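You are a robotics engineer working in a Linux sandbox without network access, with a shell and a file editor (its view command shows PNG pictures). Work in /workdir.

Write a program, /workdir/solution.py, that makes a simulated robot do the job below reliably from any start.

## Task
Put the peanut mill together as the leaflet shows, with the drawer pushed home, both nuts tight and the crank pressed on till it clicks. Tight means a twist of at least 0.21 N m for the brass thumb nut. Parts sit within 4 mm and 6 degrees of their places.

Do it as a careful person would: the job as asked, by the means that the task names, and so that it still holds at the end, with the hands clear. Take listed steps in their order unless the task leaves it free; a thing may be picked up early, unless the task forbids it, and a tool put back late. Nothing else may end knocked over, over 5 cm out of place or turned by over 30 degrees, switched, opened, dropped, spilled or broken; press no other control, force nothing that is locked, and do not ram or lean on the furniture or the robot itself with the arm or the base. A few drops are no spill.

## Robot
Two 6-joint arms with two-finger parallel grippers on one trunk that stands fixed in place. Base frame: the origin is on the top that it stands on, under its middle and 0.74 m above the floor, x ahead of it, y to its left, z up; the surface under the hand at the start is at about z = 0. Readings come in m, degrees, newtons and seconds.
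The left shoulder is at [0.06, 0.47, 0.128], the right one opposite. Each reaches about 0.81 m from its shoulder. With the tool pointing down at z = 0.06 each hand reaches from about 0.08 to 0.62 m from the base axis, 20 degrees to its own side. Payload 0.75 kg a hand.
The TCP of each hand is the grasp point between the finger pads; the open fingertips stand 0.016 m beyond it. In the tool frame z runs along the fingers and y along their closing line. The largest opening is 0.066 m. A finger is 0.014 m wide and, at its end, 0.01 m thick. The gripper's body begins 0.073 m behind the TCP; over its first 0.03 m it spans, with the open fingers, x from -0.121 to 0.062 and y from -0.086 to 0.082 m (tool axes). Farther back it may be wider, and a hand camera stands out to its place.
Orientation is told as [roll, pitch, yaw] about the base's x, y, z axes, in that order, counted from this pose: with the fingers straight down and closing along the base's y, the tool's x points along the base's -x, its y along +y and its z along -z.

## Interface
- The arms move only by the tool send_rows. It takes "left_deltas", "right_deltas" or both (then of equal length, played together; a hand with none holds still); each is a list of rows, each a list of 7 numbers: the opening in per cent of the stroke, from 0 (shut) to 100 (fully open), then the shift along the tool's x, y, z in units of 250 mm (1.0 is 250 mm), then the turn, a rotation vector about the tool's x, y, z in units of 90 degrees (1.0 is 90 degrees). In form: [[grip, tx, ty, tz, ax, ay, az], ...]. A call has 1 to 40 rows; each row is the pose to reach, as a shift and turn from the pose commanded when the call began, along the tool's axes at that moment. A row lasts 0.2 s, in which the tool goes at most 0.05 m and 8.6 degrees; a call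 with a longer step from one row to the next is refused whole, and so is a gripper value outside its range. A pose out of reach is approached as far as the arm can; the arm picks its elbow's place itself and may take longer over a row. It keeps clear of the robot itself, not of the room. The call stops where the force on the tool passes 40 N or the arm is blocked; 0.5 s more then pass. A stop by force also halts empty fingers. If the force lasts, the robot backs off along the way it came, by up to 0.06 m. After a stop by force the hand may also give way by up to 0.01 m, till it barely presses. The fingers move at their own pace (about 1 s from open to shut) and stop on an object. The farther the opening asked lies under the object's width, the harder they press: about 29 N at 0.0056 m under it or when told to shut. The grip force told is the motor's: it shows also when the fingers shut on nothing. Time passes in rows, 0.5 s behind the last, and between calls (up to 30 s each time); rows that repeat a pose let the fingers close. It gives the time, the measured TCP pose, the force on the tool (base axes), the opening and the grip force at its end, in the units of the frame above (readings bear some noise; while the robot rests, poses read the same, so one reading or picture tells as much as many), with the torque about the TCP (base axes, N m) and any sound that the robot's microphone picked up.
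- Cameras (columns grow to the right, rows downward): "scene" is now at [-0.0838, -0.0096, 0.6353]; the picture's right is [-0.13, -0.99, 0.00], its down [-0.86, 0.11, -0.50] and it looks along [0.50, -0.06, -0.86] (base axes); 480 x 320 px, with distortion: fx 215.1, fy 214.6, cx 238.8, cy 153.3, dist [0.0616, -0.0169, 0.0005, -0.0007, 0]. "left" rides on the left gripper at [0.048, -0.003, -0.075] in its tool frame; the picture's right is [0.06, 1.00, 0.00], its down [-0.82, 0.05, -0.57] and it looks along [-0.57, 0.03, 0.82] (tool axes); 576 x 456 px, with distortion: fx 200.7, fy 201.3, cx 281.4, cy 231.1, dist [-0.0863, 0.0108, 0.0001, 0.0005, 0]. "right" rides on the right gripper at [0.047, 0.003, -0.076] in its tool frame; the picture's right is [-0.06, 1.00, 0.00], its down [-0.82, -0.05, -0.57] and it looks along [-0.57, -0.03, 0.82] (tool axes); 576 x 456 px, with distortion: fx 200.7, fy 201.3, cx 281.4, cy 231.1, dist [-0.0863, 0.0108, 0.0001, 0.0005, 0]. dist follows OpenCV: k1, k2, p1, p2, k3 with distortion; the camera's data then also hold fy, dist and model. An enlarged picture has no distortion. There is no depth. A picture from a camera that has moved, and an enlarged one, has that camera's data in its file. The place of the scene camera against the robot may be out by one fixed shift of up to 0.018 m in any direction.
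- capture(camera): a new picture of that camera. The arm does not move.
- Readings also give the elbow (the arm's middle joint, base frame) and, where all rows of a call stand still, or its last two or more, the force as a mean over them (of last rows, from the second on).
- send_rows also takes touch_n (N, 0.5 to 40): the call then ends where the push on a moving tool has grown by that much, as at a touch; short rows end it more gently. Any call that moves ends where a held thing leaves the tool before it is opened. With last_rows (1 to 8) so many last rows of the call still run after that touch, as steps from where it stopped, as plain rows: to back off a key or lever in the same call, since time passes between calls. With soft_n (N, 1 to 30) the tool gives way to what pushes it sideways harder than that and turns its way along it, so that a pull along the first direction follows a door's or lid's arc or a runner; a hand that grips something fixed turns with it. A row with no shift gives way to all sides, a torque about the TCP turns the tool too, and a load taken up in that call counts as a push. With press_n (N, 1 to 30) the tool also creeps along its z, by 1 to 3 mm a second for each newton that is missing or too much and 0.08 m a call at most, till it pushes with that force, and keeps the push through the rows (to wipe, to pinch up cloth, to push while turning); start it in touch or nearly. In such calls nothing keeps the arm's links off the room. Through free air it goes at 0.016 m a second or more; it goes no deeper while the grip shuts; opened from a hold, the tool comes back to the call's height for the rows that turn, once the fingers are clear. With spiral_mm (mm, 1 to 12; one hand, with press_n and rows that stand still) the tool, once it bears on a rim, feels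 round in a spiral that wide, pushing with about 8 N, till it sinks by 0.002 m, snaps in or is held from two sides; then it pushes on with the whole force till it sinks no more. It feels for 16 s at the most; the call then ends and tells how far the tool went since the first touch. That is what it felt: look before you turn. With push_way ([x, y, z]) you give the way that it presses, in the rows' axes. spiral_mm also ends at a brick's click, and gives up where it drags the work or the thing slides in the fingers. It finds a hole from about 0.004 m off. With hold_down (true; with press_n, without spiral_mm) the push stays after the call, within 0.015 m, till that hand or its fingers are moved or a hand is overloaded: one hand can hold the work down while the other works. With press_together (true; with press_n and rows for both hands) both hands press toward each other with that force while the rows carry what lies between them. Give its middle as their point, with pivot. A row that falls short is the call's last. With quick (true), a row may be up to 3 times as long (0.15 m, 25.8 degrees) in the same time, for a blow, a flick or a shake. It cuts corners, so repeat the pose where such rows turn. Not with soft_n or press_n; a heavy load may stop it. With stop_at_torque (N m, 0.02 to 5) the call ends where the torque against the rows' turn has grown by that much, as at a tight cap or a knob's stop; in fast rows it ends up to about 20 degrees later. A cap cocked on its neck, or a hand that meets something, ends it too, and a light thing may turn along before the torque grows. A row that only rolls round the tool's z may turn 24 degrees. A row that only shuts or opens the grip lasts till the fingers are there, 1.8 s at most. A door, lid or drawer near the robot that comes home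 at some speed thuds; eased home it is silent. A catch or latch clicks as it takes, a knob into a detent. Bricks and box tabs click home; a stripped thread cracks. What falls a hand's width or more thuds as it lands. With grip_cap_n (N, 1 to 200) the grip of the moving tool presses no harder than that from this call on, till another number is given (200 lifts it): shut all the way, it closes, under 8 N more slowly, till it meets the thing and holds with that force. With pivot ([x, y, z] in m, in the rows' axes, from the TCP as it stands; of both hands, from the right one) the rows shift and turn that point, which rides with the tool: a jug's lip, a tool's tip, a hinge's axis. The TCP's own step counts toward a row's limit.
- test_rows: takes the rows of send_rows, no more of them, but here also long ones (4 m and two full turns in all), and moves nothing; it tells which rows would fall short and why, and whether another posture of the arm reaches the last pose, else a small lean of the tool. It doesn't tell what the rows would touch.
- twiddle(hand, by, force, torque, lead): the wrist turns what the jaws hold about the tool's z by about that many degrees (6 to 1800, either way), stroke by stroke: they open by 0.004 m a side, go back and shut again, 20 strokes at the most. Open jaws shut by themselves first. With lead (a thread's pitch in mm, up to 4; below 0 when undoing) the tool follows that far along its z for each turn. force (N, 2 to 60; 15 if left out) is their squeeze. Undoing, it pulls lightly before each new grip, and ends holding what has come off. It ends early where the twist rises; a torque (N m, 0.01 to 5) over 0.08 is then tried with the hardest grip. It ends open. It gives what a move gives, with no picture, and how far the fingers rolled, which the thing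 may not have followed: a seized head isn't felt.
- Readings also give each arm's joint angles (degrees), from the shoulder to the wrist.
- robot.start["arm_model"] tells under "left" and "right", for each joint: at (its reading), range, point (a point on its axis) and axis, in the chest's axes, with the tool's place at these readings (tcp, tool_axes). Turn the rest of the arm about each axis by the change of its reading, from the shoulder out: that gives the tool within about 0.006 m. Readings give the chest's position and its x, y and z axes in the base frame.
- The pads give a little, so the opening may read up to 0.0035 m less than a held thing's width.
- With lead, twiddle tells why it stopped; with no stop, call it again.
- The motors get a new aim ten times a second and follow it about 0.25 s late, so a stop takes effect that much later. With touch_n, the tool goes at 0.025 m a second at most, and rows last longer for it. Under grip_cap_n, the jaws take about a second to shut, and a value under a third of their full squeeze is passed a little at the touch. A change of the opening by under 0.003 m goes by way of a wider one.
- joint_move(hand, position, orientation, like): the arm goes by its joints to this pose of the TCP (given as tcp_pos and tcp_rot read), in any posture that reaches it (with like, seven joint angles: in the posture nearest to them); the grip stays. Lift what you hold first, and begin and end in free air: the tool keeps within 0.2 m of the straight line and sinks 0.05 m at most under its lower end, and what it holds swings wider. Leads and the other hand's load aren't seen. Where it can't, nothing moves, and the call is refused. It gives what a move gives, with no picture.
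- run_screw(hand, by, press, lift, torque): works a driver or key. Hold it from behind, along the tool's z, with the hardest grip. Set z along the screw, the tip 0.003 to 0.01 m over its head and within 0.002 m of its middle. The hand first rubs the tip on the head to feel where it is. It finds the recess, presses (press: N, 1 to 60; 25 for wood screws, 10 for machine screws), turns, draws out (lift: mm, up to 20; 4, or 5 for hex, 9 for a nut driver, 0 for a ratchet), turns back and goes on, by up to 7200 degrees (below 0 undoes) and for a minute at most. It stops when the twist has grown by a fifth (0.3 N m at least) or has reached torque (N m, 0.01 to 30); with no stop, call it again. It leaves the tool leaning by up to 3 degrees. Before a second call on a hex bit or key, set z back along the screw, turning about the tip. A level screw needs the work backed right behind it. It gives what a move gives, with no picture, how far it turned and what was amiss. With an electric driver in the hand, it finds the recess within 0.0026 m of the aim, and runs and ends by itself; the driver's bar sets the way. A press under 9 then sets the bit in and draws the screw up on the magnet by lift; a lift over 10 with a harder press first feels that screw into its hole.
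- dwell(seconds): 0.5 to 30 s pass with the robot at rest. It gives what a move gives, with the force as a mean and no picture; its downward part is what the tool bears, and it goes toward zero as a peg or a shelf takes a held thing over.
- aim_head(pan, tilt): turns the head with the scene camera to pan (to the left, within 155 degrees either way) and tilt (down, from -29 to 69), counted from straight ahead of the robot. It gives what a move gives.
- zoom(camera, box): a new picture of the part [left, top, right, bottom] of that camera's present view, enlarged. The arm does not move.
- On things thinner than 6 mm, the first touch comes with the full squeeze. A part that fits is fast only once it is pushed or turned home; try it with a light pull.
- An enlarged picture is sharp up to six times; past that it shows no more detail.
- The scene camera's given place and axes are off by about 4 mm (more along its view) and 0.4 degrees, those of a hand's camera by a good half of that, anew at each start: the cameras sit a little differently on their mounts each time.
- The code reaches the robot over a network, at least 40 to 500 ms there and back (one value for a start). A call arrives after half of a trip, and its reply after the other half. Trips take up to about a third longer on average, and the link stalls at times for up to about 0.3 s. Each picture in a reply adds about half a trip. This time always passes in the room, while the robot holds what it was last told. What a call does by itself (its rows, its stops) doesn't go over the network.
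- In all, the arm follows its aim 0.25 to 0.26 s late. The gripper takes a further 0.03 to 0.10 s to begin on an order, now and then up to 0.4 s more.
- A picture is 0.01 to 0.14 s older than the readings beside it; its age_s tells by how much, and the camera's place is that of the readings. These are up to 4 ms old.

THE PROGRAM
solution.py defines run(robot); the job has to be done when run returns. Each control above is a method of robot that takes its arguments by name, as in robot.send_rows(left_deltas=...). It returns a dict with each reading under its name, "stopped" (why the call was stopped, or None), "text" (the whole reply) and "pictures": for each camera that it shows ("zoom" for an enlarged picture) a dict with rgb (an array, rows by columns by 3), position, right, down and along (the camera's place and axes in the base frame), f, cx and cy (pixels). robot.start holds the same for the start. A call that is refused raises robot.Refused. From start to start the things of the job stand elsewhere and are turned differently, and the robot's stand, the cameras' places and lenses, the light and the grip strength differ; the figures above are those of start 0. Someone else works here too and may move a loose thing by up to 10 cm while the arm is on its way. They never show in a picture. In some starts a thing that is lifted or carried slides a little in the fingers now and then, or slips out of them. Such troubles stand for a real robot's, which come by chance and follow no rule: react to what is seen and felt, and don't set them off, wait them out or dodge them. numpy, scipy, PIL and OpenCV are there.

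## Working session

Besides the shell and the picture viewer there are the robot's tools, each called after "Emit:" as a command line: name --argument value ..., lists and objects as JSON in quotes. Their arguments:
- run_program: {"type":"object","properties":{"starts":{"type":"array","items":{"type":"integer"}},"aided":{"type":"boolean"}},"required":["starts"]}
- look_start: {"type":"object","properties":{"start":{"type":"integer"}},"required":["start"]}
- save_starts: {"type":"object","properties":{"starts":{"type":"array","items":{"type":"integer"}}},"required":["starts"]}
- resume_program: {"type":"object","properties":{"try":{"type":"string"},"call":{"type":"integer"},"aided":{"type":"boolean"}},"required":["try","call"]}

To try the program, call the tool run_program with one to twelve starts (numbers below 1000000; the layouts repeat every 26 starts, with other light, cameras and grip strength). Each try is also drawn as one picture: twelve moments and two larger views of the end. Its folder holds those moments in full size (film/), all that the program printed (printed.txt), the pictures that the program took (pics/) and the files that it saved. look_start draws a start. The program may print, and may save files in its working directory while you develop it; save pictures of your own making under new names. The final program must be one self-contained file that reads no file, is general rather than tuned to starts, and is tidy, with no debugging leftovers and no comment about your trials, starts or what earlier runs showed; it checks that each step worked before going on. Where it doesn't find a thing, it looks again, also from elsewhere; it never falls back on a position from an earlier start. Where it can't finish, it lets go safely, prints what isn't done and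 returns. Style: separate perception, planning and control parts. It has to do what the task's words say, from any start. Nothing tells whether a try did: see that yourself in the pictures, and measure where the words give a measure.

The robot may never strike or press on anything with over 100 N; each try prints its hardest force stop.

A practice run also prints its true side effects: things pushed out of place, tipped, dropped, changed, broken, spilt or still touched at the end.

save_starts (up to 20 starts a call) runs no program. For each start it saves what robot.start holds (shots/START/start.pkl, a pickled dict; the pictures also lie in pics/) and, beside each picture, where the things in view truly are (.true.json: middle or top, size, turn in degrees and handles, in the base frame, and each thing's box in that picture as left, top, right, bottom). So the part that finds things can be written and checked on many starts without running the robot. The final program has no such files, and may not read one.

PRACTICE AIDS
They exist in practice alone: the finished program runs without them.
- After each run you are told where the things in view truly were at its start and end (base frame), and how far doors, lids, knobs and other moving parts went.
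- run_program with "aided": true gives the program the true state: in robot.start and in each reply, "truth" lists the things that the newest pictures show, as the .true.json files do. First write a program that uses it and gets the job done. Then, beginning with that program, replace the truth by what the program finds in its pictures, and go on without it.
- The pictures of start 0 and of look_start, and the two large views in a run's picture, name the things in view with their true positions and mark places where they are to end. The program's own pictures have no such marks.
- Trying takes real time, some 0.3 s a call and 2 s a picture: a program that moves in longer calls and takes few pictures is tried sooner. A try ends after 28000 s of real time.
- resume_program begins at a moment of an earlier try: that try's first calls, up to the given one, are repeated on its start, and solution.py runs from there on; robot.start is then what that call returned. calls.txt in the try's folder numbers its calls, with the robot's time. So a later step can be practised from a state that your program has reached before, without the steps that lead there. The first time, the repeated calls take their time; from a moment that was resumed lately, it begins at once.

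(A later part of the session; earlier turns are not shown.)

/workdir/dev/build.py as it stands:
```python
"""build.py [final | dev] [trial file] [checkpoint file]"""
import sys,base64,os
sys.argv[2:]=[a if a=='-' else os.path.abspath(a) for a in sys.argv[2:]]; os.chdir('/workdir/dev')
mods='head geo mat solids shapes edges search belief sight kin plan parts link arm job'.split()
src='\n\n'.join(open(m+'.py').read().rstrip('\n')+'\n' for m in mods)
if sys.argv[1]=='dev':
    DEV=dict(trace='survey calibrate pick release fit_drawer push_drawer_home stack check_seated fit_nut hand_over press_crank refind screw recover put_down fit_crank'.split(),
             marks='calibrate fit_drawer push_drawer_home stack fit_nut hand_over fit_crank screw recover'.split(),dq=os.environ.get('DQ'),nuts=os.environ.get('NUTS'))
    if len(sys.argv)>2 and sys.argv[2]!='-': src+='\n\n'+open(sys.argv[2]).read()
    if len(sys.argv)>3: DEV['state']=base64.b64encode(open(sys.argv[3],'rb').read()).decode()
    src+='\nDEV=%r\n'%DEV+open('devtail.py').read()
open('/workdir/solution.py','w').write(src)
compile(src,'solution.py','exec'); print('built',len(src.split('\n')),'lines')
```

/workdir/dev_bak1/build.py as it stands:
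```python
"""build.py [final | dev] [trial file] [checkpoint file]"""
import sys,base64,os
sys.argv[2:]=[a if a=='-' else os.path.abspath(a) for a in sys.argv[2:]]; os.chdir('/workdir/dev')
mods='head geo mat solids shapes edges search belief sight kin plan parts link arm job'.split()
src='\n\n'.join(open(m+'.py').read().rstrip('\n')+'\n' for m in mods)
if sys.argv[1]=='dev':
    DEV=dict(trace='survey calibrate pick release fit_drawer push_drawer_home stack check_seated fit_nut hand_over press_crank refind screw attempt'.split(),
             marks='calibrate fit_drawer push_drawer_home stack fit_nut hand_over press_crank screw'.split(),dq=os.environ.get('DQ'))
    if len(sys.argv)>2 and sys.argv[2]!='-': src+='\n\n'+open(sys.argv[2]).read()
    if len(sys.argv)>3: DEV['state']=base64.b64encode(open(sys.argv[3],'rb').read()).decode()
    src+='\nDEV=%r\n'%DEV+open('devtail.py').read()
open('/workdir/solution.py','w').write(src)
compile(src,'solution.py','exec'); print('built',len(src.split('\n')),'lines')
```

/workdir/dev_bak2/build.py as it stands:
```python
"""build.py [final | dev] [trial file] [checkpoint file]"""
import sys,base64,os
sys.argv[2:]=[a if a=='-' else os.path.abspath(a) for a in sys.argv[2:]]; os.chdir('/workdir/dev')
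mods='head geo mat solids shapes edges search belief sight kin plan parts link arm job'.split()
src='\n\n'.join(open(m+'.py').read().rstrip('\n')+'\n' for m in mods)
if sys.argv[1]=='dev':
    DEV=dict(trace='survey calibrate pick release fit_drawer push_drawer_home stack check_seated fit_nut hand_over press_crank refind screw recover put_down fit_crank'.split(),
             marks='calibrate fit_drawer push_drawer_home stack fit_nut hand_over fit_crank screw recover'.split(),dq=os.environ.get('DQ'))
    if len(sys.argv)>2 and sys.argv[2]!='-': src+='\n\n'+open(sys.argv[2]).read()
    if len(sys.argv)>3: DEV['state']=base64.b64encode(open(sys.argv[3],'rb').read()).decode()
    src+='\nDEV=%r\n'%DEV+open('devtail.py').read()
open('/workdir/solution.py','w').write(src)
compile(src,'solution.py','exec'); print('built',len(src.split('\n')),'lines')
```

Emit:
resume_program --try "014_start1" --call 105 --aided true

```text
start 1: the program ran to its end; ended at 707 s after 128 calls; force stops 0; side effects: none; picture: runs/025_start1/film.png
truly, at the start (base frame, m): peanut mill body middle [0.236, 0.06, 0.063], turned -77.0 degrees; mill drawer middle [0.214, 0.291, 0.027], turned -85.0 degrees; grinding ring middle [0.067, -0.158, 0.015], turned -98.0 degrees; grinding spindle middle [0.144, -0.32, 0.063], turned -98.0 degrees; mill hopper middle [0.255, -0.244, 0.032], turned -98.0 degrees; hopper cover middle [0.16, -0.201, 0.017], turned -98.0 degrees; brass thumb nut middle [0.095, 0.313, 0.013], turned -85.0 degrees; brass thumb nut middle [0.1, 0.249, 0.013], turned -85.0 degrees; mill crank middle [0.06, -0.275, 0.031], turned -98.0 degrees; peanut mill leaflet middle [0.453, 0.084, 0.133], turned -90.0 degrees; mill parts tray middle [0.155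, -0.241, 0.017], turned -98.0 degrees; large pastry sheet middle [0.444, -0.42, 0.016]; drawer tray middle [0.182, 0.288, 0.007], turned -85.0 degrees; blue pastry board middle [0.48, -0.42, 0.008], turned -90.0 degrees
truly, at the end (base frame, m): peanut mill body middle [0.235, 0.06, 0.063], turned -77.0 degrees; mill drawer middle [0.224, 0.055, 0.037], turned -77.0 degrees; grinding ring middle [0.245, 0.061, 0.085], turned -27.0 degrees; grinding spindle middle [0.246, 0.062, 0.135], turned -177.0 degrees; mill hopper middle [0.246, 0.061, 0.124], turned 103.0 degrees; hopper cover middle [0.16, -0.201, 0.017], turned -98.0 degrees; brass thumb nut middle [0.264, -0.018, 0.11], turned 150.0 degrees; brass thumb nut middle [0.227, 0.142, 0.11], turned -151.0 degrees; mill crank middle [0.06, -0.275, 0.031], turned -98.0 degrees; peanut mill leaflet middle [0.453, 0.084, 0.133], turned -90.0 degrees; drawer tray middle [0.182, 0.288, 0.007], turned -85.0 degrees; finished pastry roll middle [0.465, 0.44, 0.014], turned -87.0 degrees; mill parts tray middle [0.155, -0.241, 0.017], turned -98.0 degrees; small brown tray middle [0.495, 0.44, 0.011], turned -90.0 degrees; finished pastry roll middle [0.523, 0.44, 0.014], turned -94.0 degrees
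```

```bash
cd /workdir && ./lg 025 105 400 170 | grep "roll\|twist\| nut \[\|!!!\|stop\|truth\|real" | sed 's/ roll \(.\) \[\([^]]*\)\]/ roll/' | cut -c1-150
```

```text
[121 340s] roll pinch [-0.4 82.1 122.8] [0.1 -0.1 -121.8] F [1 1 2] gap 26.9 30.7 3.3s
[122 340s] nut [(168.0, 0, 0.108)]
[123 350s] roll pinch [-0.3 81.6 122.9] [-0.1 -0.1 -58.5] F [0 0 -1] gap 34.3 0.0 10.6s
[124 350s] nut [(-19.0, 0, 0.108)]
[125 360s] roll pinch [-0.2 81.4 122.1] [-0.2 -0.1 -58.4] F [1 -2 -0] gap 35.2 0.1 9.8s
[126 360s] nut [(156.0, 0, 0.107)]
[127 370s] roll pinch [0.2 81.3 121.6] [-0.2 -0.2 -57.5] F [0 -1 1] gap 34.9 0.1 10.3s
[128 370s] nut [(-28.0, 0, 0.106)]
[129 381s] roll pinch [-0.3 81.8 121.5] [-0.1 -0.2 -58.1] F [1 -2 -0] gap 34.6 0.0 10.5s
[130 381s] nut [(145.0, 0, 0.106)]
[131 391s] roll pinch [-0.1 82.3 121] [-0.2 -0.1 -57.8] F [1 0 -0] gap 34.5 0.0 10.4s
[132 391s] nut [(-34.0, 0, 0.105)]
[133 401s] roll pinch [0.5 81.7 120.4] [-0.2 -0.3 -58.3] F [1 0 0] gap 34.6 0.1 10.1s
[134 401s] nut [(147.0, 0, 0.104)]
[135 412s] roll pinch [-0.1 82.7 119.7] [0 0 -58.1] F [0 1 -1] gap 34.5 0.2 10.3s
[136 412s] nut [(-34.0, 0, 0.104)]
[137 422s] roll pinch [0.2 81.5 119.1] [-0.2 -0.3 -58.2] F [0 -1 0] gap 34.2 0.0 10.0s
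[138 422s] nut [(141.0, 0, 0.103)]
[139 431s] roll pinch [0.3 81.6 118.3] [-0.1 -0.2 -57.6] F [1 0 1] gap 34.3 0.1 9.5s
[140 431s] nut [(-46.0, 0, 0.103)]
[141 441s] roll pinch [-0.1 82 117.3] [-0.1 0 -58.5] F [-1 2 0] gap 34.2 0.2 9.5s
[142 441s] nut [(128.0, 0, 0.102)]
[143 451s] roll pinch [-0.2 82 116.7] [-0.1 -0.1 -57.7] F [0 1 -0] gap 34.6 0.1 10.0s
[144 451s] nut [(-59.0, 0, 0.101)]
[145 454s] twist l False turned [-0.2 0 -0.2] [0 0.1 -63.4] torque [-0.14, -0.27, 0.13] gap 26.5 30.9
[146 454s] nut [(-123.0, 0, 0.101)]
[147 456s] roll pinch [-0.1 82 116.4] [0 -0.1 -58.4] F [0 -1 0] gap 34.4 0.1 2.1s
[148 456s] nut [(-123.0, 0, 0.101)]
[149 459s] send_rows {'stop_at_torque': 0.26} stopped in row 7 (left hand): the torque grew by the amount asked; the commanded pose is now the measure
[149 459s] twist l True turned [-0.1 0.1 -0.1] [0 0.2 -27.4] torque [-0.03, 0.02, -0.26] gap 26.3 30.9
[150 459s] nut [(-147.0, 0, 0.101)]
[151 461s] roll pinch [-1.9 80.9 115.8] [-0.7 0.4 -57.3] F [2 -2 -0] gap 34.5 0.1 1.9s
[152 461s] nut [(-147.0, 0, 0.101)]
[153 462s] send_rows {'stop_at_torque': 0.26} stopped in row 5 (left hand): the torque grew by the amount asked; the commanded pose is now the measure
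[153 462s] twist l True turned [1.5 1.6 -0.5] [0.2 -0.1 -2.6] torque [0.01, -0.04, -0.32] gap 26.5 30.9
[154 462s] nut [(-151.0, 0, 0.101)]
[155 464s] roll pinch [0.1 81.9 115.3] [-0.4 0.1 -89] F [1 -1 0] gap 34.4 0.0 1.8s
[156 464s] nut [(-151.0, 0, 0.101)]
[159 468s] truth {'name': 'brass thumb nut', 'centre': [0.095, 0.313, 0.013], 'yaw': -85.0, 'tilt': 0, 'foot_top_z': [0.004, 0.022]}
[159 468s] truth {'name': 'brass thumb nut', 'centre': [0.227, 0.142, 0.11], 'yaw': -151.0, 'tilt': 0, 'foot_top_z': [0.101, 0.119]}
[195 578s] roll pinch [1.1 -80.8 121.6] [0.1 -0.5 58.5] F [1 2 -5] gap 26.6 31.2 4.2s
[196 578s] nut [(112.0, 0, 0.108)]
[197 588s] roll pinch [-0.6 -82.3 123.2] [0.1 0.1 120.9] F [0 2 -0] gap 34.2 0.1 10.1s
[198 588s] nut [(-69.0, 0, 0.108)]
[199 598s] roll pinch [-0.5 -81.9 123.5] [0.2 0 122.1] F [1 3 0] gap 34.5 0.1 9.9s
[200 598s] nut [(108.0, 0, 0.107)]
[201 607s] roll pinch [0.4 -81.5 123.1] [0.1 -0.4 122.2] F [1 4 -1] gap 34.5 0.0 9.4s
[202 607s] nut [(-79.0, 0, 0.106)]
[203 617s] roll pinch [-0.5 -82.4 122.4] [0.1 0 121.7] F [-1 -4 -1] gap 34.9 0.0 9.9s
[204 617s] nut [(92.0, 0, 0.106)]
[205 627s] roll pinch [0.3 -82.4 122.4] [-0.2 -0.1 122.4] F [-2 -4 -1] gap 34.8 0.0 10.1s
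[206 627s] nut [(-91.0, 0, 0.105)]
[207 637s] roll pinch [-0.3 -82.1 121] [-0.1 -0.2 121.8] F [0 1 2] gap 34.8 0.1 10.2s
[208 637s] nut [(86.0, 0, 0.104)]
[209 648s] roll pinch [0.2 -82 120.6] [0 -0.2 122.3] F [0 -1 -1] gap 34.9 0.0 10.2s
[210 648s] nut [(-94.0, 0, 0.104)]
[211 658s] roll pinch [0.2 -81.5 120] [0.1 -0.4 121.9] F [1 1 0] gap 34.8 0.0 10.1s
[212 658s] nut [(86.0, 0, 0.103)]
[213 668s] roll pinch [-0.1 -81.7 119.6] [0 -0.2 122.1] F [0 -2 0] gap 34.9 0.0 10.1s
[214 668s] nut [(-93.0, 0, 0.103)]
[215 678s] roll pinch [-0.6 -82.3 118] [0.3 -0.1 121.9] F [0 0 -1] gap 34.9 0.1 10.1s
[216 678s] nut [(87.0, 0, 0.102)]
[217 688s] roll pinch [0.2 -81.6 118] [0.1 -0.4 122] F [1 3 1] gap 34.9 0.1 10.1s
[218 688s] nut [(-94.0, 0, 0.101)]
[219 691s] twist r False turned [0.3 0 -0.3] [0.1 0.2 -63] torque [-0.07, 0.05, 0.08] gap 26.4 31.0
[220 691s] nut [(-157.0, 0, 0.101)]
[221 693s] roll pinch [-0.2 -82.5 117.8] [-0.1 -0.2 120.9] F [-1 -2 -0] gap 34.5 0.0 2.1s
[222 693s] nut [(-157.0, 0, 0.101)]
[223 698s] send_rows {'stop_at_torque': 0.26} stopped in row 12 (right hand): the torque grew by the amount asked; the commanded pose is now the measu
[223 698s] twist r True turned [0.4 0.5 -0.1] [0.2 0.2 -55.9] torque [-0.11, 0.0, -0.28] gap 26.1 30.9
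[224 698s] nut [(154.0, 0, 0.101)]
[225 700s] roll pinch [-2 -80.2 117.2] [0.6 -0.9 122.3] F [3 8 1] gap 34.4 0.0 2.1s
[226 700s] nut [(154.0, 0, 0.101)]
[227 702s] send_rows {'stop_at_torque': 0.26} stopped in row 5 (right hand): the torque grew by the amount asked; the commanded pose is now the measur
[227 702s] twist r True turned [0.4 1 0.1] [0.3 0 -2.4] torque [-0.08, 0.0, -0.24] gap 26.2 31.1
[228 702s] nut [(150.0, 0, 0.101)]
[229 704s] roll pinch [-2.9 -83.5 118.7] [0.3 0.2 90.8] F [-2 -4 -1] gap 34.4 0.0 1.8s
[230 704s] nut [(150.0, 0, 0.101)]
[233 707s] truth {'name': 'brass thumb nut', 'centre': [0.264, -0.018, 0.11], 'yaw': 150.0, 'tilt': 0, 'foot_top_z': [0.101, 0.119]}
[233 707s] truth {'name': 'brass thumb nut', 'centre': [0.227, 0.142, 0.11], 'yaw': -151.0, 'tilt': 0, 'foot_top_z': [0.101, 0.119]}
[233 707s] real time 615
```

```bash
cd /workdir && python3 dev/build.py dev
```

```text
built 1867 lines
```

Emit:
run_program --starts '[0,2,3,4,5,6,7,8,9,10,11,12]' --aided true

```text
start 0: the program ran to its end; ended at 949 s after 265 calls; force stops 0; side effects: none; picture: runs/026_start0/film.png
truly, at the start (base frame, m): peanut mill body middle [0.223, 0.069, 0.063], turned -90.0 degrees; mill drawer middle [0.256, 0.291, 0.027], turned -88.0 degrees; grinding ring middle [0.053, -0.169, 0.015], turned -88.0 degrees; grinding spindle middle [0.157, -0.315, 0.063], turned -88.0 degrees; mill hopper middle [0.253, -0.221, 0.032], turned -88.0 degrees; hopper cover middle [0.152, -0.195, 0.017], turned -88.0 degrees; brass thumb nut middle [0.138, 0.319, 0.013], turned -88.0 degrees; brass thumb nut middle [0.14, 0.255, 0.013], turned -88.0 degrees; mill crank middle [0.065, -0.286, 0.031], turned -88.0 degrees; finished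 pastry roll middle [0.465, 0.44, 0.014], turned -87.0 degrees; small brown tray middle [0.495, 0.44, 0.011], turned -90.0 degrees; finished pastry roll middle [0.523, 0.44, 0.014], turned -94.0 degrees; peanut mill leaflet middle [0.507, -0.04, 0.133], turned -92.0 degrees; mill parts tray middle [0.153, -0.235, 0.017], turned -88.0 degrees; drawer tray middle [0.224, 0.289, 0.007], turned -88.0 degrees; large pastry sheet middle [0.444, -0.42, 0.016]
truly, at the end (base frame, m): peanut mill body middle [0.223, 0.069, 0.063], turned -90.0 degrees; mill drawer middle [0.21, 0.068, 0.037], turned -90.0 degrees; grinding ring middle [0.232, 0.069, 0.085], turned -15.0 degrees; mill hopper middle [0.234, 0.069, 0.124], turned -90.0 degrees; hopper cover middle [0.233, 0.068, 0.158], turned -9.0 degrees; brass thumb nut middle [0.233, 0.15, 0.11], turned -107.0 degrees; brass thumb nut middle [0.232, -0.014, 0.11], turned 12.0 degrees; mill crank middle [0.233, 0.032, 0.206], turned -90.0 degrees; drawer tray middle [0.224, 0.289, 0.007], turned -88.0 degrees; large pastry sheet middle [0.444, -0.42, 0.016]; finished pastry roll middle [0.465, 0.44, 0.014], turned -87.0 degrees; blue pastry board middle [0.48, -0.42, 0.008], turned -90.0 degrees; mill parts tray middle [0.153, -0.235, 0.017], turned -88.0 degrees; small brown tray middle [0.495, 0.44, 0.011], turned -90.0 degrees; finished pastry roll middle [0.523, 0.44, 0.014], turned -94.0 degrees; peanut mill leaflet middle [0.507, -0.04, 0.133], turned -92.0 degrees

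start 2: the program ran to its end; ended at 861 s after 247 calls; force stops 0; side effects: ml nut1 is still touched; picture: runs/026_start2/film.png
truly, at the start (base frame, m): peanut mill body middle [0.244, 0.037, 0.063], turned -99.0 degrees; mill drawer middle [0.15, 0.311, 0.027], turned -86.0 degrees; grinding ring middle [0.052, -0.17, 0.015], turned -90.0 degrees; grinding spindle middle [0.15, -0.32, 0.063], turned -90.0 degrees; mill hopper middle [0.25, -0.23, 0.032], turned -90.0 degrees; hopper cover middle [0.15, -0.2, 0.017], turned -90.0 degrees; brass thumb nut middle [0.031, 0.335, 0.013], turned -86.0 degrees; brass thumb nut middle [0.036, 0.271, 0.013], turned -86.0 degrees; mill crank middle [0.06, -0.287, 0.031], turned -90.0 degrees; finished pastry roll middle [0.465, 0.44, 0.014], turned -87.0 degrees; small brown tray middle [0.495, 0.44, 0.011], turned -90.0 degrees; finished pastry roll middle [0.523, 0.44, 0.014], turned -94.0 degrees; large pastry sheet middle [0.444, -0.42, 0.016]; blue pastry board middle [0.48, -0.42, 0.008], turned -90.0 degrees; mill parts tray middle [0.15, -0.24, 0.017], turned -90.0 degrees; drawer tray middle [0.118, 0.308, 0.007], turned -86.0 degrees
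truly, at the end (base frame, m): peanut mill body middle [0.244, 0.037, 0.063], turned -99.0 degrees; mill drawer middle [0.231, 0.038, 0.037], turned -99.0 degrees; grinding ring middle [0.254, 0.036, 0.085], turned -21.0 degrees; grinding spindle middle [0.254, 0.036, 0.135], turned -156.0 degrees; mill hopper middle [0.255, 0.037, 0.124], turned -99.0 degrees; hopper cover middle [0.15, -0.2, 0.017], turned -90.0 degrees; brass thumb nut middle [0.267, 0.117, 0.11], turned 177.0 degrees; brass thumb nut middle [0.305, 0.399, 0.276], turned -101.0 degrees; mill crank middle [0.06, -0.287, 0.031], turned -90.0 degrees; large pastry sheet middle [0.444, -0.42, 0.016]; blue pastry board middle [0.48, -0.42, 0.008], turned -90.0 degrees; mill parts tray middle [0.15, -0.24, 0.017], turned -90.0 degrees; finished pastry roll middle [0.465, 0.44, 0.014], turned -87.0 degrees; small brown tray middle [0.495, 0.44, 0.011], turned -90.0 degrees; drawer tray middle [0.118, 0.308, 0.007], turned -86.0 degrees; finished pastry roll middle [0.523, 0.44, 0.014], turned -94.0 degrees
~~~~~~~~~~~~~~~~^^^^^^^^^^^^^^^^^^
  File "solution.py", line 1073, in route
    raise Trouble(f"there is no free way for the {hand} hand")
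<run_path>.Trouble: there is no free way for the right hand

start 3: the program ran to its end; ended at 1012 s after 332 calls; force stops 0; side effects: none; picture: runs/026_start3/film.png
truly, at the start (base frame, m): peanut mill body middle [0.226, 0.03, 0.063], turned -95.0 degrees; mill drawer middle [0.129, 0.293, 0.027], turned -90.0 degrees; grinding ring middle [0.052, -0.17, 0.015], turned -90.0 degrees; grinding spindle middle [0.15, -0.32, 0.063], turned -90.0 degrees; mill hopper middle [0.25, -0.23, 0.032], turned -90.0 degrees; hopper cover middle [0.15, -0.2, 0.017], turned -90.0 degrees; brass thumb nut middle [0.012, 0.324, 0.013], turned -90.0 degrees; brass thumb nut middle [0.012, 0.26, 0.013], turned -90.0 degrees; mill crank middle [0.06, -0.287, 0.031], turned -90.0 degrees; finished pastry roll middle [0.464, 0.44, 0.014], turned -87.0 degrees; small brown tray middle [0.495, 0.44, 0.011], turned -90.0 degrees; finished pastry roll middle [0.522, 0.44, 0.014], turned -94.0 degrees; mill parts tray middle [0.15, -0.24, 0.017], turned -90.0 degrees; large pastry sheet middle [0.444, -0.42, 0.016]; blue pastry board middle [0.48, -0.42, 0.008], turned -90.0 degrees; peanut mill leaflet middle [0.506, 0.03, 0.133], turned -85.0 degrees
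truly, at the end (base frame, m): peanut mill body middle [0.226, 0.03, 0.063], turned -95.0 degrees; mill drawer middle [0.213, 0.031, 0.037], turned -94.0 degrees; grinding ring middle [0.236, 0.03, 0.085], turned -19.0 degrees; mill hopper middle [0.236, 0.03, 0.124], turned -95.0 degrees; hopper cover middle [0.235, 0.029, 0.158], turned -30.0 degrees; brass thumb nut middle [0.229, -0.052, 0.11], turned 112.0 degrees; brass thumb nut middle [0.243, 0.111, 0.11], turned -170.0 degrees; mill crank middle [0.233, -0.007, 0.206], turned -95.0 degrees; large pastry sheet middle [0.444, -0.42, 0.016]; finished pastry roll middle [0.464, 0.44, 0.014], turned -87.0 degrees; blue pastry board middle [0.48, -0.42, 0.008], turned -90.0 degrees; mill parts tray middle [0.15, -0.24, 0.017], turned -90.0 degrees; small brown tray middle [0.495, 0.44, 0.011], turned -90.0 degrees; finished pastry roll middle [0.522, 0.44, 0.014], turned -94.0 degrees; drawer tray middle [0.097, 0.293, 0.007], turned -90.0 degrees; peanut mill leaflet middle [0.506, 0.03, 0.133], turned -85.0 degrees

start 4: the program ran to its end; ended at 909 s after 292 calls; force stops 0; side effects: none; picture: runs/026_start4/film.png
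truly, at the start (base frame, m): peanut mill body middle [0.223, 0.073, 0.063], turned -93.0 degrees; mill drawer middle [0.244, 0.319, 0.027], turned -84.0 degrees; grinding ring middle [0.06, -0.163, 0.015], turned -87.0 degrees; grinding spindle middle [0.165, -0.309, 0.063], turned -87.0 degrees; mill hopper middle [0.261, -0.214, 0.032], turned -87.0 degrees; hopper cover middle [0.159, -0.189, 0.017], turned -87.0 degrees; brass thumb nut middle [0.124, 0.338, 0.013], turned -84.0 degrees; brass thumb nut middle [0.131, 0.275, 0.013], turned -84.0 degrees; mill crank middle [0.073, -0.28, 0.031], turned -87.0 degrees; peanut mill leaflet middle [0.508, 0.047, 0.133], turned -94.0 degrees; mill parts tray middle [0.161, -0.229, 0.017], turned -87.0 degrees; large pastry sheet middle [0.444, -0.42, 0.016]; blue pastry board middle [0.48, -0.42, 0.008], turned -90.0 degrees; drawer tray middle [0.212, 0.316, 0.007], turned -84.0 degrees
truly, at the end (base frame, m): peanut mill body middle [0.223, 0.073, 0.063], turned -93.0 degrees; mill drawer middle [0.211, 0.072, 0.037], turned -93.0 degrees; grinding ring middle [0.233, 0.073, 0.085], turned -13.0 degrees; grinding spindle middle [0.234, 0.072, 0.135], turned -151.0 degrees; mill hopper middle [0.234, 0.074, 0.124], turned -93.0 degrees; hopper cover middle [0.234, 0.072, 0.158], turned -8.0 degrees; brass thumb nut middle [0.237, 0.155, 0.11], turned -104.0 degrees; brass thumb nut middle [0.23, -0.009, 0.11], turned 179.0 degrees; mill crank middle [0.233, 0.035, 0.206], turned -92.0 degrees; drawer tray middle [0.212, 0.316, 0.007], turned -84.0 degrees; large pastry sheet middle [0.444, -0.42, 0.016]; finished pastry roll middle [0.465, 0.44, 0.014], turned -87.0 degrees; blue pastry board middle [0.48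, -0.42, 0.008], turned -90.0 degrees; mill parts tray middle [0.161, -0.229, 0.017], turned -87.0 degrees; small brown tray middle [0.495, 0.44, 0.011], turned -90.0 degrees; finished pastry roll middle [0.523, 0.44, 0.014], turned -94.0 degrees
eturn orig(self,*a,**k)
                ~~~~^^^^^^^^^^^^^
  File "solution.py", line 1710, in refind
    raise Trouble(f"the {name} is not to be seen")
<run_path>.Trouble: the crank is not to be seen

start 5: the program ran to its end; ended at 80 s after 21 calls; force stops 0; side effects: ml drawer is still touched; picture: runs/026_start5/film.png
truly, at the start (base frame, m): peanut mill body middle [0.207, 0.044, 0.063], turned -82.0 degrees; mill drawer middle [0.173, 0.281, 0.027], turned -87.0 degrees; grinding ring middle [0.067, -0.161, 0.015], turned -91.0 degrees; grinding spindle middle [0.161, -0.313, 0.063], turned -91.0 degrees; mill hopper middle [0.263, -0.225, 0.032], turned -91.0 degrees; hopper cover middle [0.164, -0.193, 0.017], turned -91.0 degrees; brass thumb nut middle [0.054, 0.306, 0.013], turned -87.0 degrees; brass thumb nut middle [0.058, 0.242, 0.013], turned -87.0 degrees; mill crank middle [0.072, -0.278, 0.031], turned -91.0 degrees; peanut mill leaflet middle [0.494, 0.076, 0.133], turned -85.0 degrees; mill parts tray middle [0.163, -0.233, 0.017], turned -91.0 degrees; large pastry sheet middle [0.444, -0.42, 0.016]; blue pastry board middle [0.48, -0.42, 0.008], turned -90.0 degrees; drawer tray middle [0.141, 0.279, 0.007], turned -87.0 degrees
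truly, at the end (base frame, m): peanut mill body middle [0.207, 0.044, 0.063], turned -82.0 degrees; mill drawer middle [0.171, 0.284, 0.129], turned -86.0 degrees; grinding ring middle [0.067, -0.161, 0.015], turned -91.0 degrees; grinding spindle middle [0.161, -0.313, 0.063], turned -91.0 degrees; mill hopper middle [0.263, -0.225, 0.032], turned -91.0 degrees; hopper cover middle [0.164, -0.193, 0.017], turned -91.0 degrees; brass thumb nut middle [0.054, 0.306, 0.013], turned -87.0 degrees; brass thumb nut middle [0.058, 0.242, 0.013], turned -87.0 degrees; mill crank middle [0.072, -0.278, 0.031], turned -91.0 degrees; drawer tray middle [0.141, 0.279, 0.007], turned -87.0 degrees; large pastry sheet middle [0.444, -0.42, 0.016]; mill parts tray middle [0.163, -0.233, 0.017], turned -91.0 degrees; blue pastry board middle [0.48, -0.42, 0.008], turned -90.0 degrees; peanut mill leaflet middle [0.494, 0.076, 0.133], turned -85.0 degrees; finished pastry roll middle [0.465, 0.44, 0.014], turned -87.0 degrees; small brown tray middle [0.495, 0.44, 0.011], turned -90.0 degrees
~~~~~~~~~~~~~~~~~^^^^^^^^^^^^^^^^^^
  File "solution.py", line 1073, in route
    raise Trouble(f"there is no free way for the {hand} hand")
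<run_path>.Trouble: there is no free way for the left hand

start 6: the program ran to its end; ended at 907 s after 277 calls; force stops 0; side effects: none; picture: runs/026_start6/film.png
truly, at the start (base frame, m): peanut mill body middle [0.234, 0.06, 0.063], turned -99.0 degrees; mill drawer middle [0.262, 0.312, 0.027], turned -86.0 degrees; grinding ring middle [0.036, -0.164, 0.015], turned -88.0 degrees; grinding spindle middle [0.14, -0.31, 0.063], turned -88.0 degrees; mill hopper middle [0.237, -0.216, 0.032], turned -88.0 degrees; hopper cover middle [0.136, -0.19, 0.017], turned -88.0 degrees; brass thumb nut middle [0.143, 0.335, 0.013], turned -86.0 degrees; brass thumb nut middle [0.148, 0.272, 0.013], turned -86.0 degrees; mill crank middle [0.049, -0.28, 0.031], turned -88.0 degrees; peanut mill leaflet middle [0.523, 0.06, 0.133], turned -92.0 degrees; mill parts tray middle [0.137, -0.23, 0.017], turned -88.0 degrees; drawer tray middle [0.23, 0.31, 0.007], turned -86.0 degrees; large pastry sheet middle [0.444, -0.42, 0.016]; blue pastry board middle [0.48, -0.42, 0.008], turned -90.0 degrees
truly, at the end (base frame, m): peanut mill body middle [0.234, 0.06, 0.063], turned -99.0 degrees; mill drawer middle [0.222, 0.06, 0.037], turned -99.0 degrees; grinding ring middle [0.244, 0.058, 0.085], turned -16.0 degrees; grinding spindle middle [0.245, 0.058, 0.135], turned -170.0 degrees; mill hopper middle [0.245, 0.059, 0.124], turned -99.0 degrees; hopper cover middle [0.245, 0.058, 0.158], turned -11.0 degrees; brass thumb nut middle [0.258, 0.139, 0.11], turned -81.0 degrees; brass thumb nut middle [0.231, -0.023, 0.11], turned 139.0 degrees; mill crank middle [0.239, 0.022, 0.206], turned -99.0 degrees; drawer tray middle [0.23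, 0.31, 0.007], turned -86.0 degrees; large pastry sheet middle [0.444, -0.42, 0.016]; finished pastry roll middle [0.465, 0.44, 0.014], turned -87.0 degrees; blue pastry board middle [0.48, -0.42, 0.008], turned -90.0 degrees; small brown tray middle [0.495, 0.44, 0.011], turned -90.0 degrees; finished pastry roll middle [0.523, 0.44, 0.014], turned -94.0 degrees; mill parts tray middle [0.137, -0.23, 0.017], turned -88.0 degrees

start 7: the program ran to its end; ended at 1034 s after 288 calls; force stops 0; side effects: none; picture: runs/026_start7/film.png
truly, at the start (base frame, m): peanut mill body middle [0.238, 0.037, 0.063], turned -100.0 degrees; mill drawer middle [0.261, 0.286, 0.027], turned -95.0 degrees; grinding ring middle [0.052, -0.17, 0.015], turned -90.0 degrees; grinding spindle middle [0.15, -0.32, 0.063], turned -90.0 degrees; mill hopper middle [0.25, -0.23, 0.032], turned -90.0 degrees; hopper cover middle [0.15, -0.2, 0.017], turned -90.0 degrees; brass thumb nut middle [0.148, 0.329, 0.013], turned -95.0 degrees; brass thumb nut middle [0.142, 0.265, 0.013], turned -95.0 degrees; mill crank middle [0.06, -0.287, 0.031], turned -90.0 degrees; peanut mill leaflet middle [0.514, -0.015, 0.133], turned -94.0 degrees; large pastry sheet middle [0.444, -0.42, 0.016]; mill parts tray middle [0.15, -0.24, 0.017], turned -90.0 degrees; blue pastry board middle [0.48, -0.42, 0.008], turned -90.0 degrees; drawer tray middle [0.229, 0.289, 0.007], turned -95.0 degrees
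truly, at the end (base frame, m): peanut mill body middle [0.238, 0.037, 0.063], turned -100.0 degrees; mill drawer middle [0.225, 0.038, 0.037], turned -100.0 degrees; grinding ring middle [0.248, 0.035, 0.085], turned -20.0 degrees; grinding spindle middle [0.248, 0.035, 0.135], turned -171.0 degrees; mill hopper middle [0.248, 0.036, 0.124], turned -101.0 degrees; hopper cover middle [0.15, -0.2, 0.017], turned -90.0 degrees; brass thumb nut middle [0.234, -0.046, 0.11], turned 67.0 degrees; brass thumb nut middle [0.262, 0.116, 0.11], turned 175.0 degrees; mill crank middle [0.06, -0.287, 0.031], turned -90.0 degrees; drawer tray middle [0.229, 0.289, 0.007], turned -95.0 degrees; large pastry sheet middle [0.444, -0.42, 0.016]; finished pastry roll middle [0.464, 0.44, 0.014], turned -87.0 degrees; blue pastry board middle [0.48, -0.42, 0.008], turned -90.0 degrees; mill parts tray middle [0.15, -0.24, 0.017], turned -90.0 degrees; small brown tray middle [0.495, 0.44, 0.011], turned -90.0 degrees; finished pastry roll middle [0.522, 0.44, 0.014], turned -94.0 degrees
urn orig(self,*a,**k)
                ~~~~^^^^^^^^^^^^^
  File "solution.py", line 1710, in refind
    raise Trouble(f"the {name} is not to be seen")
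<run_path>.Trouble: the far nut is not to be seen

start 8: the program ran to its end; ended at 685 s after 216 calls; force stops 0; side effects: ml nut0 is still touched; picture: runs/026_start8/film.png
truly, at the start (base frame, m): peanut mill body middle [0.241, 0.064, 0.063], turned -96.0 degrees; mill drawer middle [0.128, 0.303, 0.027], turned -88.0 degrees; grinding ring middle [0.07, -0.163, 0.015], turned -85.0 degrees; grinding spindle middle [0.18, -0.304, 0.063], turned -85.0 degrees; mill hopper middle [0.272, -0.206, 0.032], turned -85.0 degrees; hopper cover middle [0.17, -0.184, 0.017], turned -85.0 degrees; brass thumb nut middle [0.01, 0.33, 0.013], turned -88.0 degrees; brass thumb nut middle [0.012, 0.266, 0.013], turned -88.0 degrees; mill crank middle [0.087, -0.279, 0.031], turned -85.0 degrees; peanut mill leaflet middle [0.513, 0.001, 0.133], turned -92.0 degrees; mill parts tray middle [0.173, -0.224, 0.017], turned -85.0 degrees; large pastry sheet middle [0.444, -0.42, 0.016]; blue pastry board middle [0.48, -0.42, 0.008], turned -90.0 degrees; drawer tray middle [0.096, 0.302, 0.007], turned -88.0 degrees
truly, at the end (base frame, m): peanut mill body middle [0.241, 0.064, 0.063], turned -96.0 degrees; mill drawer middle [0.229, 0.064, 0.037], turned -96.0 degrees; grinding ring middle [0.252, 0.063, 0.085], turned -15.0 degrees; grinding spindle middle [0.251, 0.062, 0.135], turned -135.0 degrees; mill hopper middle [0.251, 0.064, 0.124], turned -96.0 degrees; hopper cover middle [0.17, -0.185, 0.017], turned -85.0 degrees; brass thumb nut middle [0.296, 0.396, 0.229], turned 1.0 degrees; brass thumb nut middle [0.26, 0.144, 0.11], turned -126.0 degrees; mill crank middle [0.087, -0.279, 0.031], turned -85.0 degrees; large pastry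 sheet middle [0.444, -0.42, 0.016]; finished pastry roll middle [0.465, 0.44, 0.014], turned -87.0 degrees; mill parts tray middle [0.173, -0.224, 0.017], turned -85.0 degrees; blue pastry board middle [0.48, -0.42, 0.008], turned -90.0 degrees; small brown tray middle [0.495, 0.44, 0.011], turned -90.0 degrees; finished pastry roll middle [0.523, 0.44, 0.014], turned -94.0 degrees; drawer tray middle [0.096, 0.302, 0.007], turned -88.0 degrees
~~~~~~~~~~~~~~~~^^^^^^^^^^^^^^^^^^
  File "solution.py", line 1073, in route
    raise Trouble(f"there is no free way for the {hand} hand")
<run_path>.Trouble: there is no free way for the right hand

start 9: the program ran to its end; ended at 526 s after 172 calls; force stops 0; side effects: ml nut1 is still touched; picture: runs/026_start9/film.png
truly, at the start (base frame, m): peanut mill body middle [0.234, 0.051, 0.063], turned -103.0 degrees; mill drawer middle [0.228, 0.317, 0.027], turned -81.0 degrees; grinding ring middle [0.052, -0.17, 0.015], turned -90.0 degrees; grinding spindle middle [0.15, -0.32, 0.063], turned -90.0 degrees; mill hopper middle [0.25, -0.23, 0.032], turned -90.0 degrees; hopper cover middle [0.15, -0.2, 0.017], turned -90.0 degrees; brass thumb nut middle [0.107, 0.33, 0.013], turned -81.0 degrees; brass thumb nut middle [0.118, 0.267, 0.013], turned -81.0 degrees; mill crank middle [0.06, -0.287, 0.031], turned -90.0 degrees; peanut mill leaflet middle [0.506, 0.074, 0.133], turned -91.0 degrees; mill parts tray middle [0.15, -0.24, 0.017], turned -90.0 degrees; large pastry sheet middle [0.444, -0.42, 0.016]; blue pastry board middle [0.48, -0.42, 0.008], turned -90.0 degrees; drawer tray middle [0.197, 0.312, 0.007], turned -81.0 degrees
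truly, at the end (base frame, m): peanut mill body middle [0.234, 0.051, 0.063], turned -103.0 degrees; mill drawer middle [0.221, 0.053, 0.037], turned -101.0 degrees; grinding ring middle [0.243, 0.048, 0.085], turned -20.0 degrees; grinding spindle middle [0.243, 0.049, 0.135], turned -155.0 degrees; mill hopper middle [0.243, 0.048, 0.124], turned -103.0 degrees; hopper cover middle [0.15, -0.2, 0.017], turned -90.0 degrees; brass thumb nut middle [0.262, 0.129, 0.11], turned -96.0 degrees; brass thumb nut middle [0.3, 0.399, 0.276], turned -95.0 degrees; mill crank middle [0.06, -0.287, 0.031], turned -90.0 degrees; large pastry sheet middle [0.444, -0.42, 0.016]; blue pastry board middle [0.48, -0.42, 0.008], turned -90.0 degrees; mill parts tray middle [0.15, -0.24, 0.017], turned -90.0 degrees; drawer tray middle [0.197, 0.312, 0.007], turned -81.0 degrees; finished pastry roll middle [0.465, 0.44, 0.014], turned -87.0 degrees; small brown tray middle [0.495, 0.44, 0.011], turned -90.0 degrees; finished pastry roll middle [0.523, 0.44, 0.014], turned -94.0 degrees
~~~~~~~~~~~~~~~~^^^^^^^^^^^^^^^^^^
  File "solution.py", line 1073, in route
    raise Trouble(f"there is no free way for the {hand} hand")
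<run_path>.Trouble: there is no free way for the right hand

start 10: the program ran to its end; ended at 167 s after 57 calls; force stops 0; side effects: ml drawer is still touched; ml drawer does not stay where it was left; picture: runs/026_start10/film.png
truly, at the start (base frame, m): peanut mill body middle [0.233, 0.058, 0.063], turned -105.0 degrees; mill drawer middle [0.163, 0.283, 0.027], turned -88.0 degrees; grinding ring middle [0.045, -0.159, 0.015], turned -92.0 degrees; grinding spindle middle [0.137, -0.313, 0.063], turned -92.0 degrees; mill hopper middle [0.24, -0.227, 0.032], turned -92.0 degrees; hopper cover middle [0.142, -0.193, 0.017], turned -92.0 degrees; brass thumb nut middle [0.045, 0.312, 0.013], turned -88.0 degrees; brass thumb nut middle [0.047, 0.248, 0.013], turned -88.0 degrees; mill crank middle [0.048, -0.276, 0.031], turned -92.0 degrees; finished pastry roll middle [0.465, 0.44, 0.014], turned -87.0 degrees; small brown tray middle [0.495, 0.44, 0.011], turned -90.0 degrees; finished pastry roll middle [0.523, 0.44, 0.014], turned -94.0 degrees; large pastry sheet middle [0.444, -0.42, 0.016]; mill parts tray middle [0.14, -0.233, 0.017], turned -92.0 degrees; blue pastry board middle [0.48, -0.42, 0.008], turned -90.0 degrees; peanut mill leaflet middle [0.504, 0.04, 0.133], turned -93.0 degrees
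truly, at the end (base frame, m): peanut mill body middle [0.233, 0.058, 0.063], turned -105.0 degrees; mill drawer middle [0.376, 0.02, 0.052], turned 75.0 degrees; grinding ring middle [0.045, -0.159, 0.015], turned -92.0 degrees; grinding spindle middle [0.137, -0.313, 0.063], turned -92.0 degrees; mill hopper middle [0.24, -0.227, 0.032], turned -92.0 degrees; hopper cover middle [0.142, -0.193, 0.017], turned -92.0 degrees; brass thumb nut middle [0.045, 0.312, 0.013], turned -88.0 degrees; brass thumb nut middle [0.047, 0.248, 0.013], turned -88.0 degrees; mill crank middle [0.048, -0.276, 0.031], turned -92.0 degrees; peanut mill leaflet middle [0.511, 0.041, 0.133], turned -92.0 degrees; large pastry sheet middle [0.444, -0.42, 0.016]; blue pastry board middle [0.48, -0.42, 0.008], turned -90.0 degrees; mill parts tray middle [0.14, -0.233, 0.017], turned -92.0 degrees; drawer tray middle [0.131, 0.282, 0.007], turned -88.0 degrees; finished pastry roll middle [0.465, 0.44, 0.014], turned -87.0 degrees; small brown tray middle [0.495, 0.44, 0.011], turned -90.0 degrees
d)
            ~~~~~~~~~~~~~^^^^^^^^^^^^^^^^^^^^^^^^^^^^^^^^^^^
  File "solution.py", line 980, in straight_path
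    raise Trouble("a pose is out of reach")
<run_path>.Trouble: a pose is out of reach

start 11: the program ran to its end; ended at 186 s after 62 calls; force stops 0; side effects: ml drawer is still touched; picture: runs/026_start11/film.png
truly, at the start (base frame, m): peanut mill body middle [0.227, 0.034, 0.063], turned -89.0 degrees; mill drawer middle [0.241, 0.302, 0.027], turned -99.0 degrees; grinding ring middle [0.057, -0.166, 0.015], turned -93.0 degrees; grinding spindle middle [0.148, -0.32, 0.063], turned -93.0 degrees; mill hopper middle [0.252, -0.235, 0.032], turned -93.0 degrees; hopper cover middle [0.154, -0.201, 0.017], turned -93.0 degrees; brass thumb nut middle [0.13, 0.353, 0.013], turned -99.0 degrees; brass thumb nut middle [0.12, 0.289, 0.013], turned -99.0 degrees; mill crank middle [0.059, -0.283, 0.031], turned -93.0 degrees; peanut mill leaflet middle [0.516, 0.011, 0.133], turned -86.0 degrees; mill parts tray middle [0.152, -0.241, 0.017], turned -93.0 degrees; large pastry sheet middle [0.444, -0.42, 0.016]; blue pastry board middle [0.48, -0.42, 0.008], turned -90.0 degrees; drawer tray middle [0.209, 0.307, 0.007], turned -99.0 degrees
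truly, at the end (base frame, m): peanut mill body middle [0.227, 0.034, 0.063], turned -89.0 degrees; mill drawer middle [0.109, 0.046, 0.036], turned -106.0 degrees; grinding ring middle [0.057, -0.166, 0.015], turned -93.0 degrees; grinding spindle middle [0.148, -0.32, 0.063], turned -93.0 degrees; mill hopper middle [0.252, -0.235, 0.032], turned -93.0 degrees; hopper cover middle [0.154, -0.201, 0.017], turned -93.0 degrees; brass thumb nut middle [0.13, 0.353, 0.013], turned -99.0 degrees; brass thumb nut middle [0.12, 0.289, 0.013], turned -99.0 degrees; mill crank middle [0.059, -0.283, 0.031], turned -93.0 degrees; drawer tray middle [0.209, 0.307, 0.007], turned -99.0 degrees; large pastry sheet middle [0.444, -0.42, 0.016]; blue pastry board middle [0.48, -0.42, 0.008], turned -90.0 degrees; mill parts tray middle [0.152, -0.241, 0.017], turned -93.0 degrees; peanut mill leaflet middle [0.516, 0.011, 0.133], turned -86.0 degrees
 in _
    try: return orig(self,*a,**k)
                ~~~~^^^^^^^^^^^^^
  File "solution.py", line 1510, in fit_drawer
    raise Trouble("the drawer catches")
<run_path>.Trouble: the drawer catches

start 12: the program ran to its end; ended at 918 s after 271 calls; force stops 0; side effects: none; picture: runs/026_start12/film.png
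truly, at the start (base frame, m): peanut mill body middle [0.219, 0.062, 0.063], turned -100.0 degrees; mill drawer middle [0.177, 0.317, 0.027], turned -80.0 degrees; grinding ring middle [0.044, -0.16, 0.015], turned -86.0 degrees; grinding spindle middle [0.151, -0.303, 0.063], turned -86.0 degrees; mill hopper middle [0.245, -0.207, 0.032], turned -86.0 degrees; hopper cover middle [0.143, -0.184, 0.017], turned -86.0 degrees; brass thumb nut middle [0.056, 0.328, 0.013], turned -80.0 degrees; brass thumb nut middle [0.068, 0.265, 0.013], turned -80.0 degrees; mill crank middle [0.059, -0.277, 0.031], turned -86.0 degrees; peanut mill leaflet middle [0.508, -0.039, 0.133], turned -95.0 degrees; mill parts tray middle [0.146, -0.224, 0.017], turned -86.0 degrees; large pastry sheet middle [0.444, -0.42, 0.016]; blue pastry board middle [0.48, -0.42, 0.008], turned -90.0 degrees; drawer tray middle [0.146, 0.311, 0.007], turned -80.0 degrees
truly, at the end (base frame, m): peanut mill body middle [0.219, 0.062, 0.063], turned -99.0 degrees; mill drawer middle [0.207, 0.062, 0.037], turned -99.0 degrees; grinding ring middle [0.23, 0.06, 0.085], turned -13.0 degrees; grinding spindle middle [0.229, 0.059, 0.135], turned -151.0 degrees; mill hopper middle [0.23, 0.061, 0.124], turned -100.0 degrees; hopper cover middle [0.229, 0.06, 0.158], turned -13.0 degrees; brass thumb nut middle [0.243, 0.141, 0.11], turned -74.0 degrees; brass thumb nut middle [0.216, -0.021, 0.11], turned 15.0 degrees; mill crank middle [0.223, 0.023, 0.206], turned -98.0 degrees; large pastry sheet middle [0.444, -0.42, 0.016]; finished pastry roll middle [0.465, 0.44, 0.014], turned -87.0 degrees; drawer tray middle [0.146, 0.311, 0.007], turned -80.0 degrees; blue pastry board middle [0.48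, -0.42, 0.008], turned -90.0 degrees; small brown tray middle [0.495, 0.44, 0.011], turned -90.0 degrees; finished pastry roll middle [0.523, 0.44, 0.014], turned -94.0 degrees; mill parts tray middle [0.146, -0.224, 0.017], turned -86.0 degrees
```

```bash
cd /workdir; for s in 0 2 3 4 5 6 7 8 9 10 11 12; do echo "##### $s"; ./lg 026_start$s/ 0 999 170 2>/dev/null| head -0; f=runs/026_start$s/log.txt; grep -a "!!!\|heard\|stopped in\|real time\|Traceback" $f | grep -v "torque grew" | cut -c1-170 | awk '!/trouble in (fit_|stack|hand_over)/ || /catches|free way|reach|way$|click/' | head -14; done
```

```text
##### 0
[259 929s]     send_rows {} heard: snap 
[265 948s] real time 1747
##### 2
[122 377s] !!! trouble in pick : the near nut is not where it was
[239 837s] !!! trouble in put_down : there is no free way for the left hand
[239 837s] !!! trouble in hand_over : there is no free way for the left hand
[239 837s] !!! trouble in fit_nut : there is no free way for the left hand
[243 851s] !!! trouble in pick : there is no free way for the right hand
[243 851s] !!! trouble in fit_nut : there is no free way for the right hand
[245 856s] !!! trouble in pick : there is no free way for the right hand
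[245 856s] !!! trouble in fit_nut : there is no free way for the right hand
[247 861s] !!! trouble in pick : there is no free way for the right hand
[247 861s] !!! trouble in fit_nut : there is no free way for the right hand
[247 861s] real time 1594
##### 3
[54 163s]     send_rows {} stopped in row 7 (right hand): the held thing left the tool; the commanded pose is now the measured one 
[54 163s] !!! trouble in pick : the right arm was stopped: stopped in row 7 (right hand): the held thing left the tool; the commanded pose is now the measured one
[241 812s]     send_rows {} stopped in row 9 (right hand): the held thing left the tool; the commanded pose is now the measured one 
[251 832s] !!! trouble in pick : the cover is not where it was
[267 868s]     send_rows {} stopped in row 1 (right hand): the held thing left the tool; the commanded pose is now the measured one 
[326 995s]     send_rows {} heard: snap 
[332 1012s] real time 1990
##### 4
[185 588s] !!! trouble in pick : the far nut is not where it was
[281 890s]     send_rows {} heard: snap 
[285 895s] !!! trouble in check_seated : the crank does not sit in its place
[292 909s] !!! trouble in refind : the crank is not to be seen
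[292 909s] !!! trouble in recover : the crank is not to be seen
[292 909s] real time 1784
##### 5
[15 62s] !!! trouble in fit_drawer : there is no free way for the left hand
[17 66s] !!! trouble in fit_drawer : there is no free way for the left hand
[19 74s] !!! trouble in fit_drawer : there is no free way for the left hand
[21 80s] !!! trouble in fit_drawer : there is no free way for the left hand
[21 80s] real time 340
##### 6
[150 492s] !!! trouble in pick : the far nut is not where it was
[271 889s]     send_rows {} heard: snap 
[277 907s] real time 1736
##### 7
[281 1022s] !!! trouble in screw : the far nut does not get tight
[288 1033s] !!! trouble in refind : the far nut is not to be seen
[288 1033s] !!! trouble in recover : the far nut is not to be seen
[288 1033s] real time 1873
##### 8
[24 89s] !!! trouble in fit_drawer : the drawer catches
[35 119s] !!! trouble in fit_drawer : the drawer catches
[48 148s] !!! trouble in fit_drawer : the drawer catches
[153 442s] !!! trouble in pick : the near nut is not where it was
[206 659s] !!! trouble in put_down : there is no free way for the left hand
[206 659s] !!! trouble in hand_over : there is no free way for the left hand
[206 659s] !!! trouble in fit_nut : there is no free way for the left hand
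[210 673s] !!! trouble in pick : there is no free way for the right hand
[210 673s] !!! trouble in fit_nut : there is no free way for the right hand
[212 678s] !!! trouble in pick : there is no free way for the right hand
[212 678s] !!! trouble in fit_nut : there is no free way for the right hand
[216 685s] !!! trouble in pick : there is no free way for the right hand
[216 685s] !!! trouble in fit_nut : there is no free way for the right hand
[216 685s] real time 1303
##### 9
[164 507s] !!! trouble in put_down : there is no free way for the left hand
[164 507s] !!! trouble in hand_over : there is no free way for the left hand
[164 507s] !!! trouble in fit_nut : there is no free way for the left hand
[168 518s] !!! trouble in pick : there is no free way for the right hand
[168 518s] !!! trouble in fit_nut : there is no free way for the right hand
[170 522s] !!! trouble in pick : there is no free way for the right hand
[170 522s] !!! trouble in fit_nut : there is no free way for the right hand
[172 526s] !!! trouble in pick : there is no free way for the right hand
[172 526s] !!! trouble in fit_nut : there is no free way for the right hand
[172 526s] real time 1147
##### 10
[27 105s] !!! trouble in fit_drawer : the drawer catches
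[39 132s] !!! trouble in fit_drawer : the drawer catches
[51 155s] !!! trouble in fit_drawer : the drawer catches
[57 163s] !!! trouble in fit_drawer : a pose is out of reach
[57 163s] real time 553
##### 11
[26 96s] !!! trouble in fit_drawer : the drawer catches
[47 150s] !!! trouble in fit_drawer : the drawer catches
[62 186s] !!! trouble in fit_drawer : the drawer catches
[62 186s] real time 536
##### 12
[265 900s]     send_rows {} heard: snap 
[271 918s] real time 1846
```

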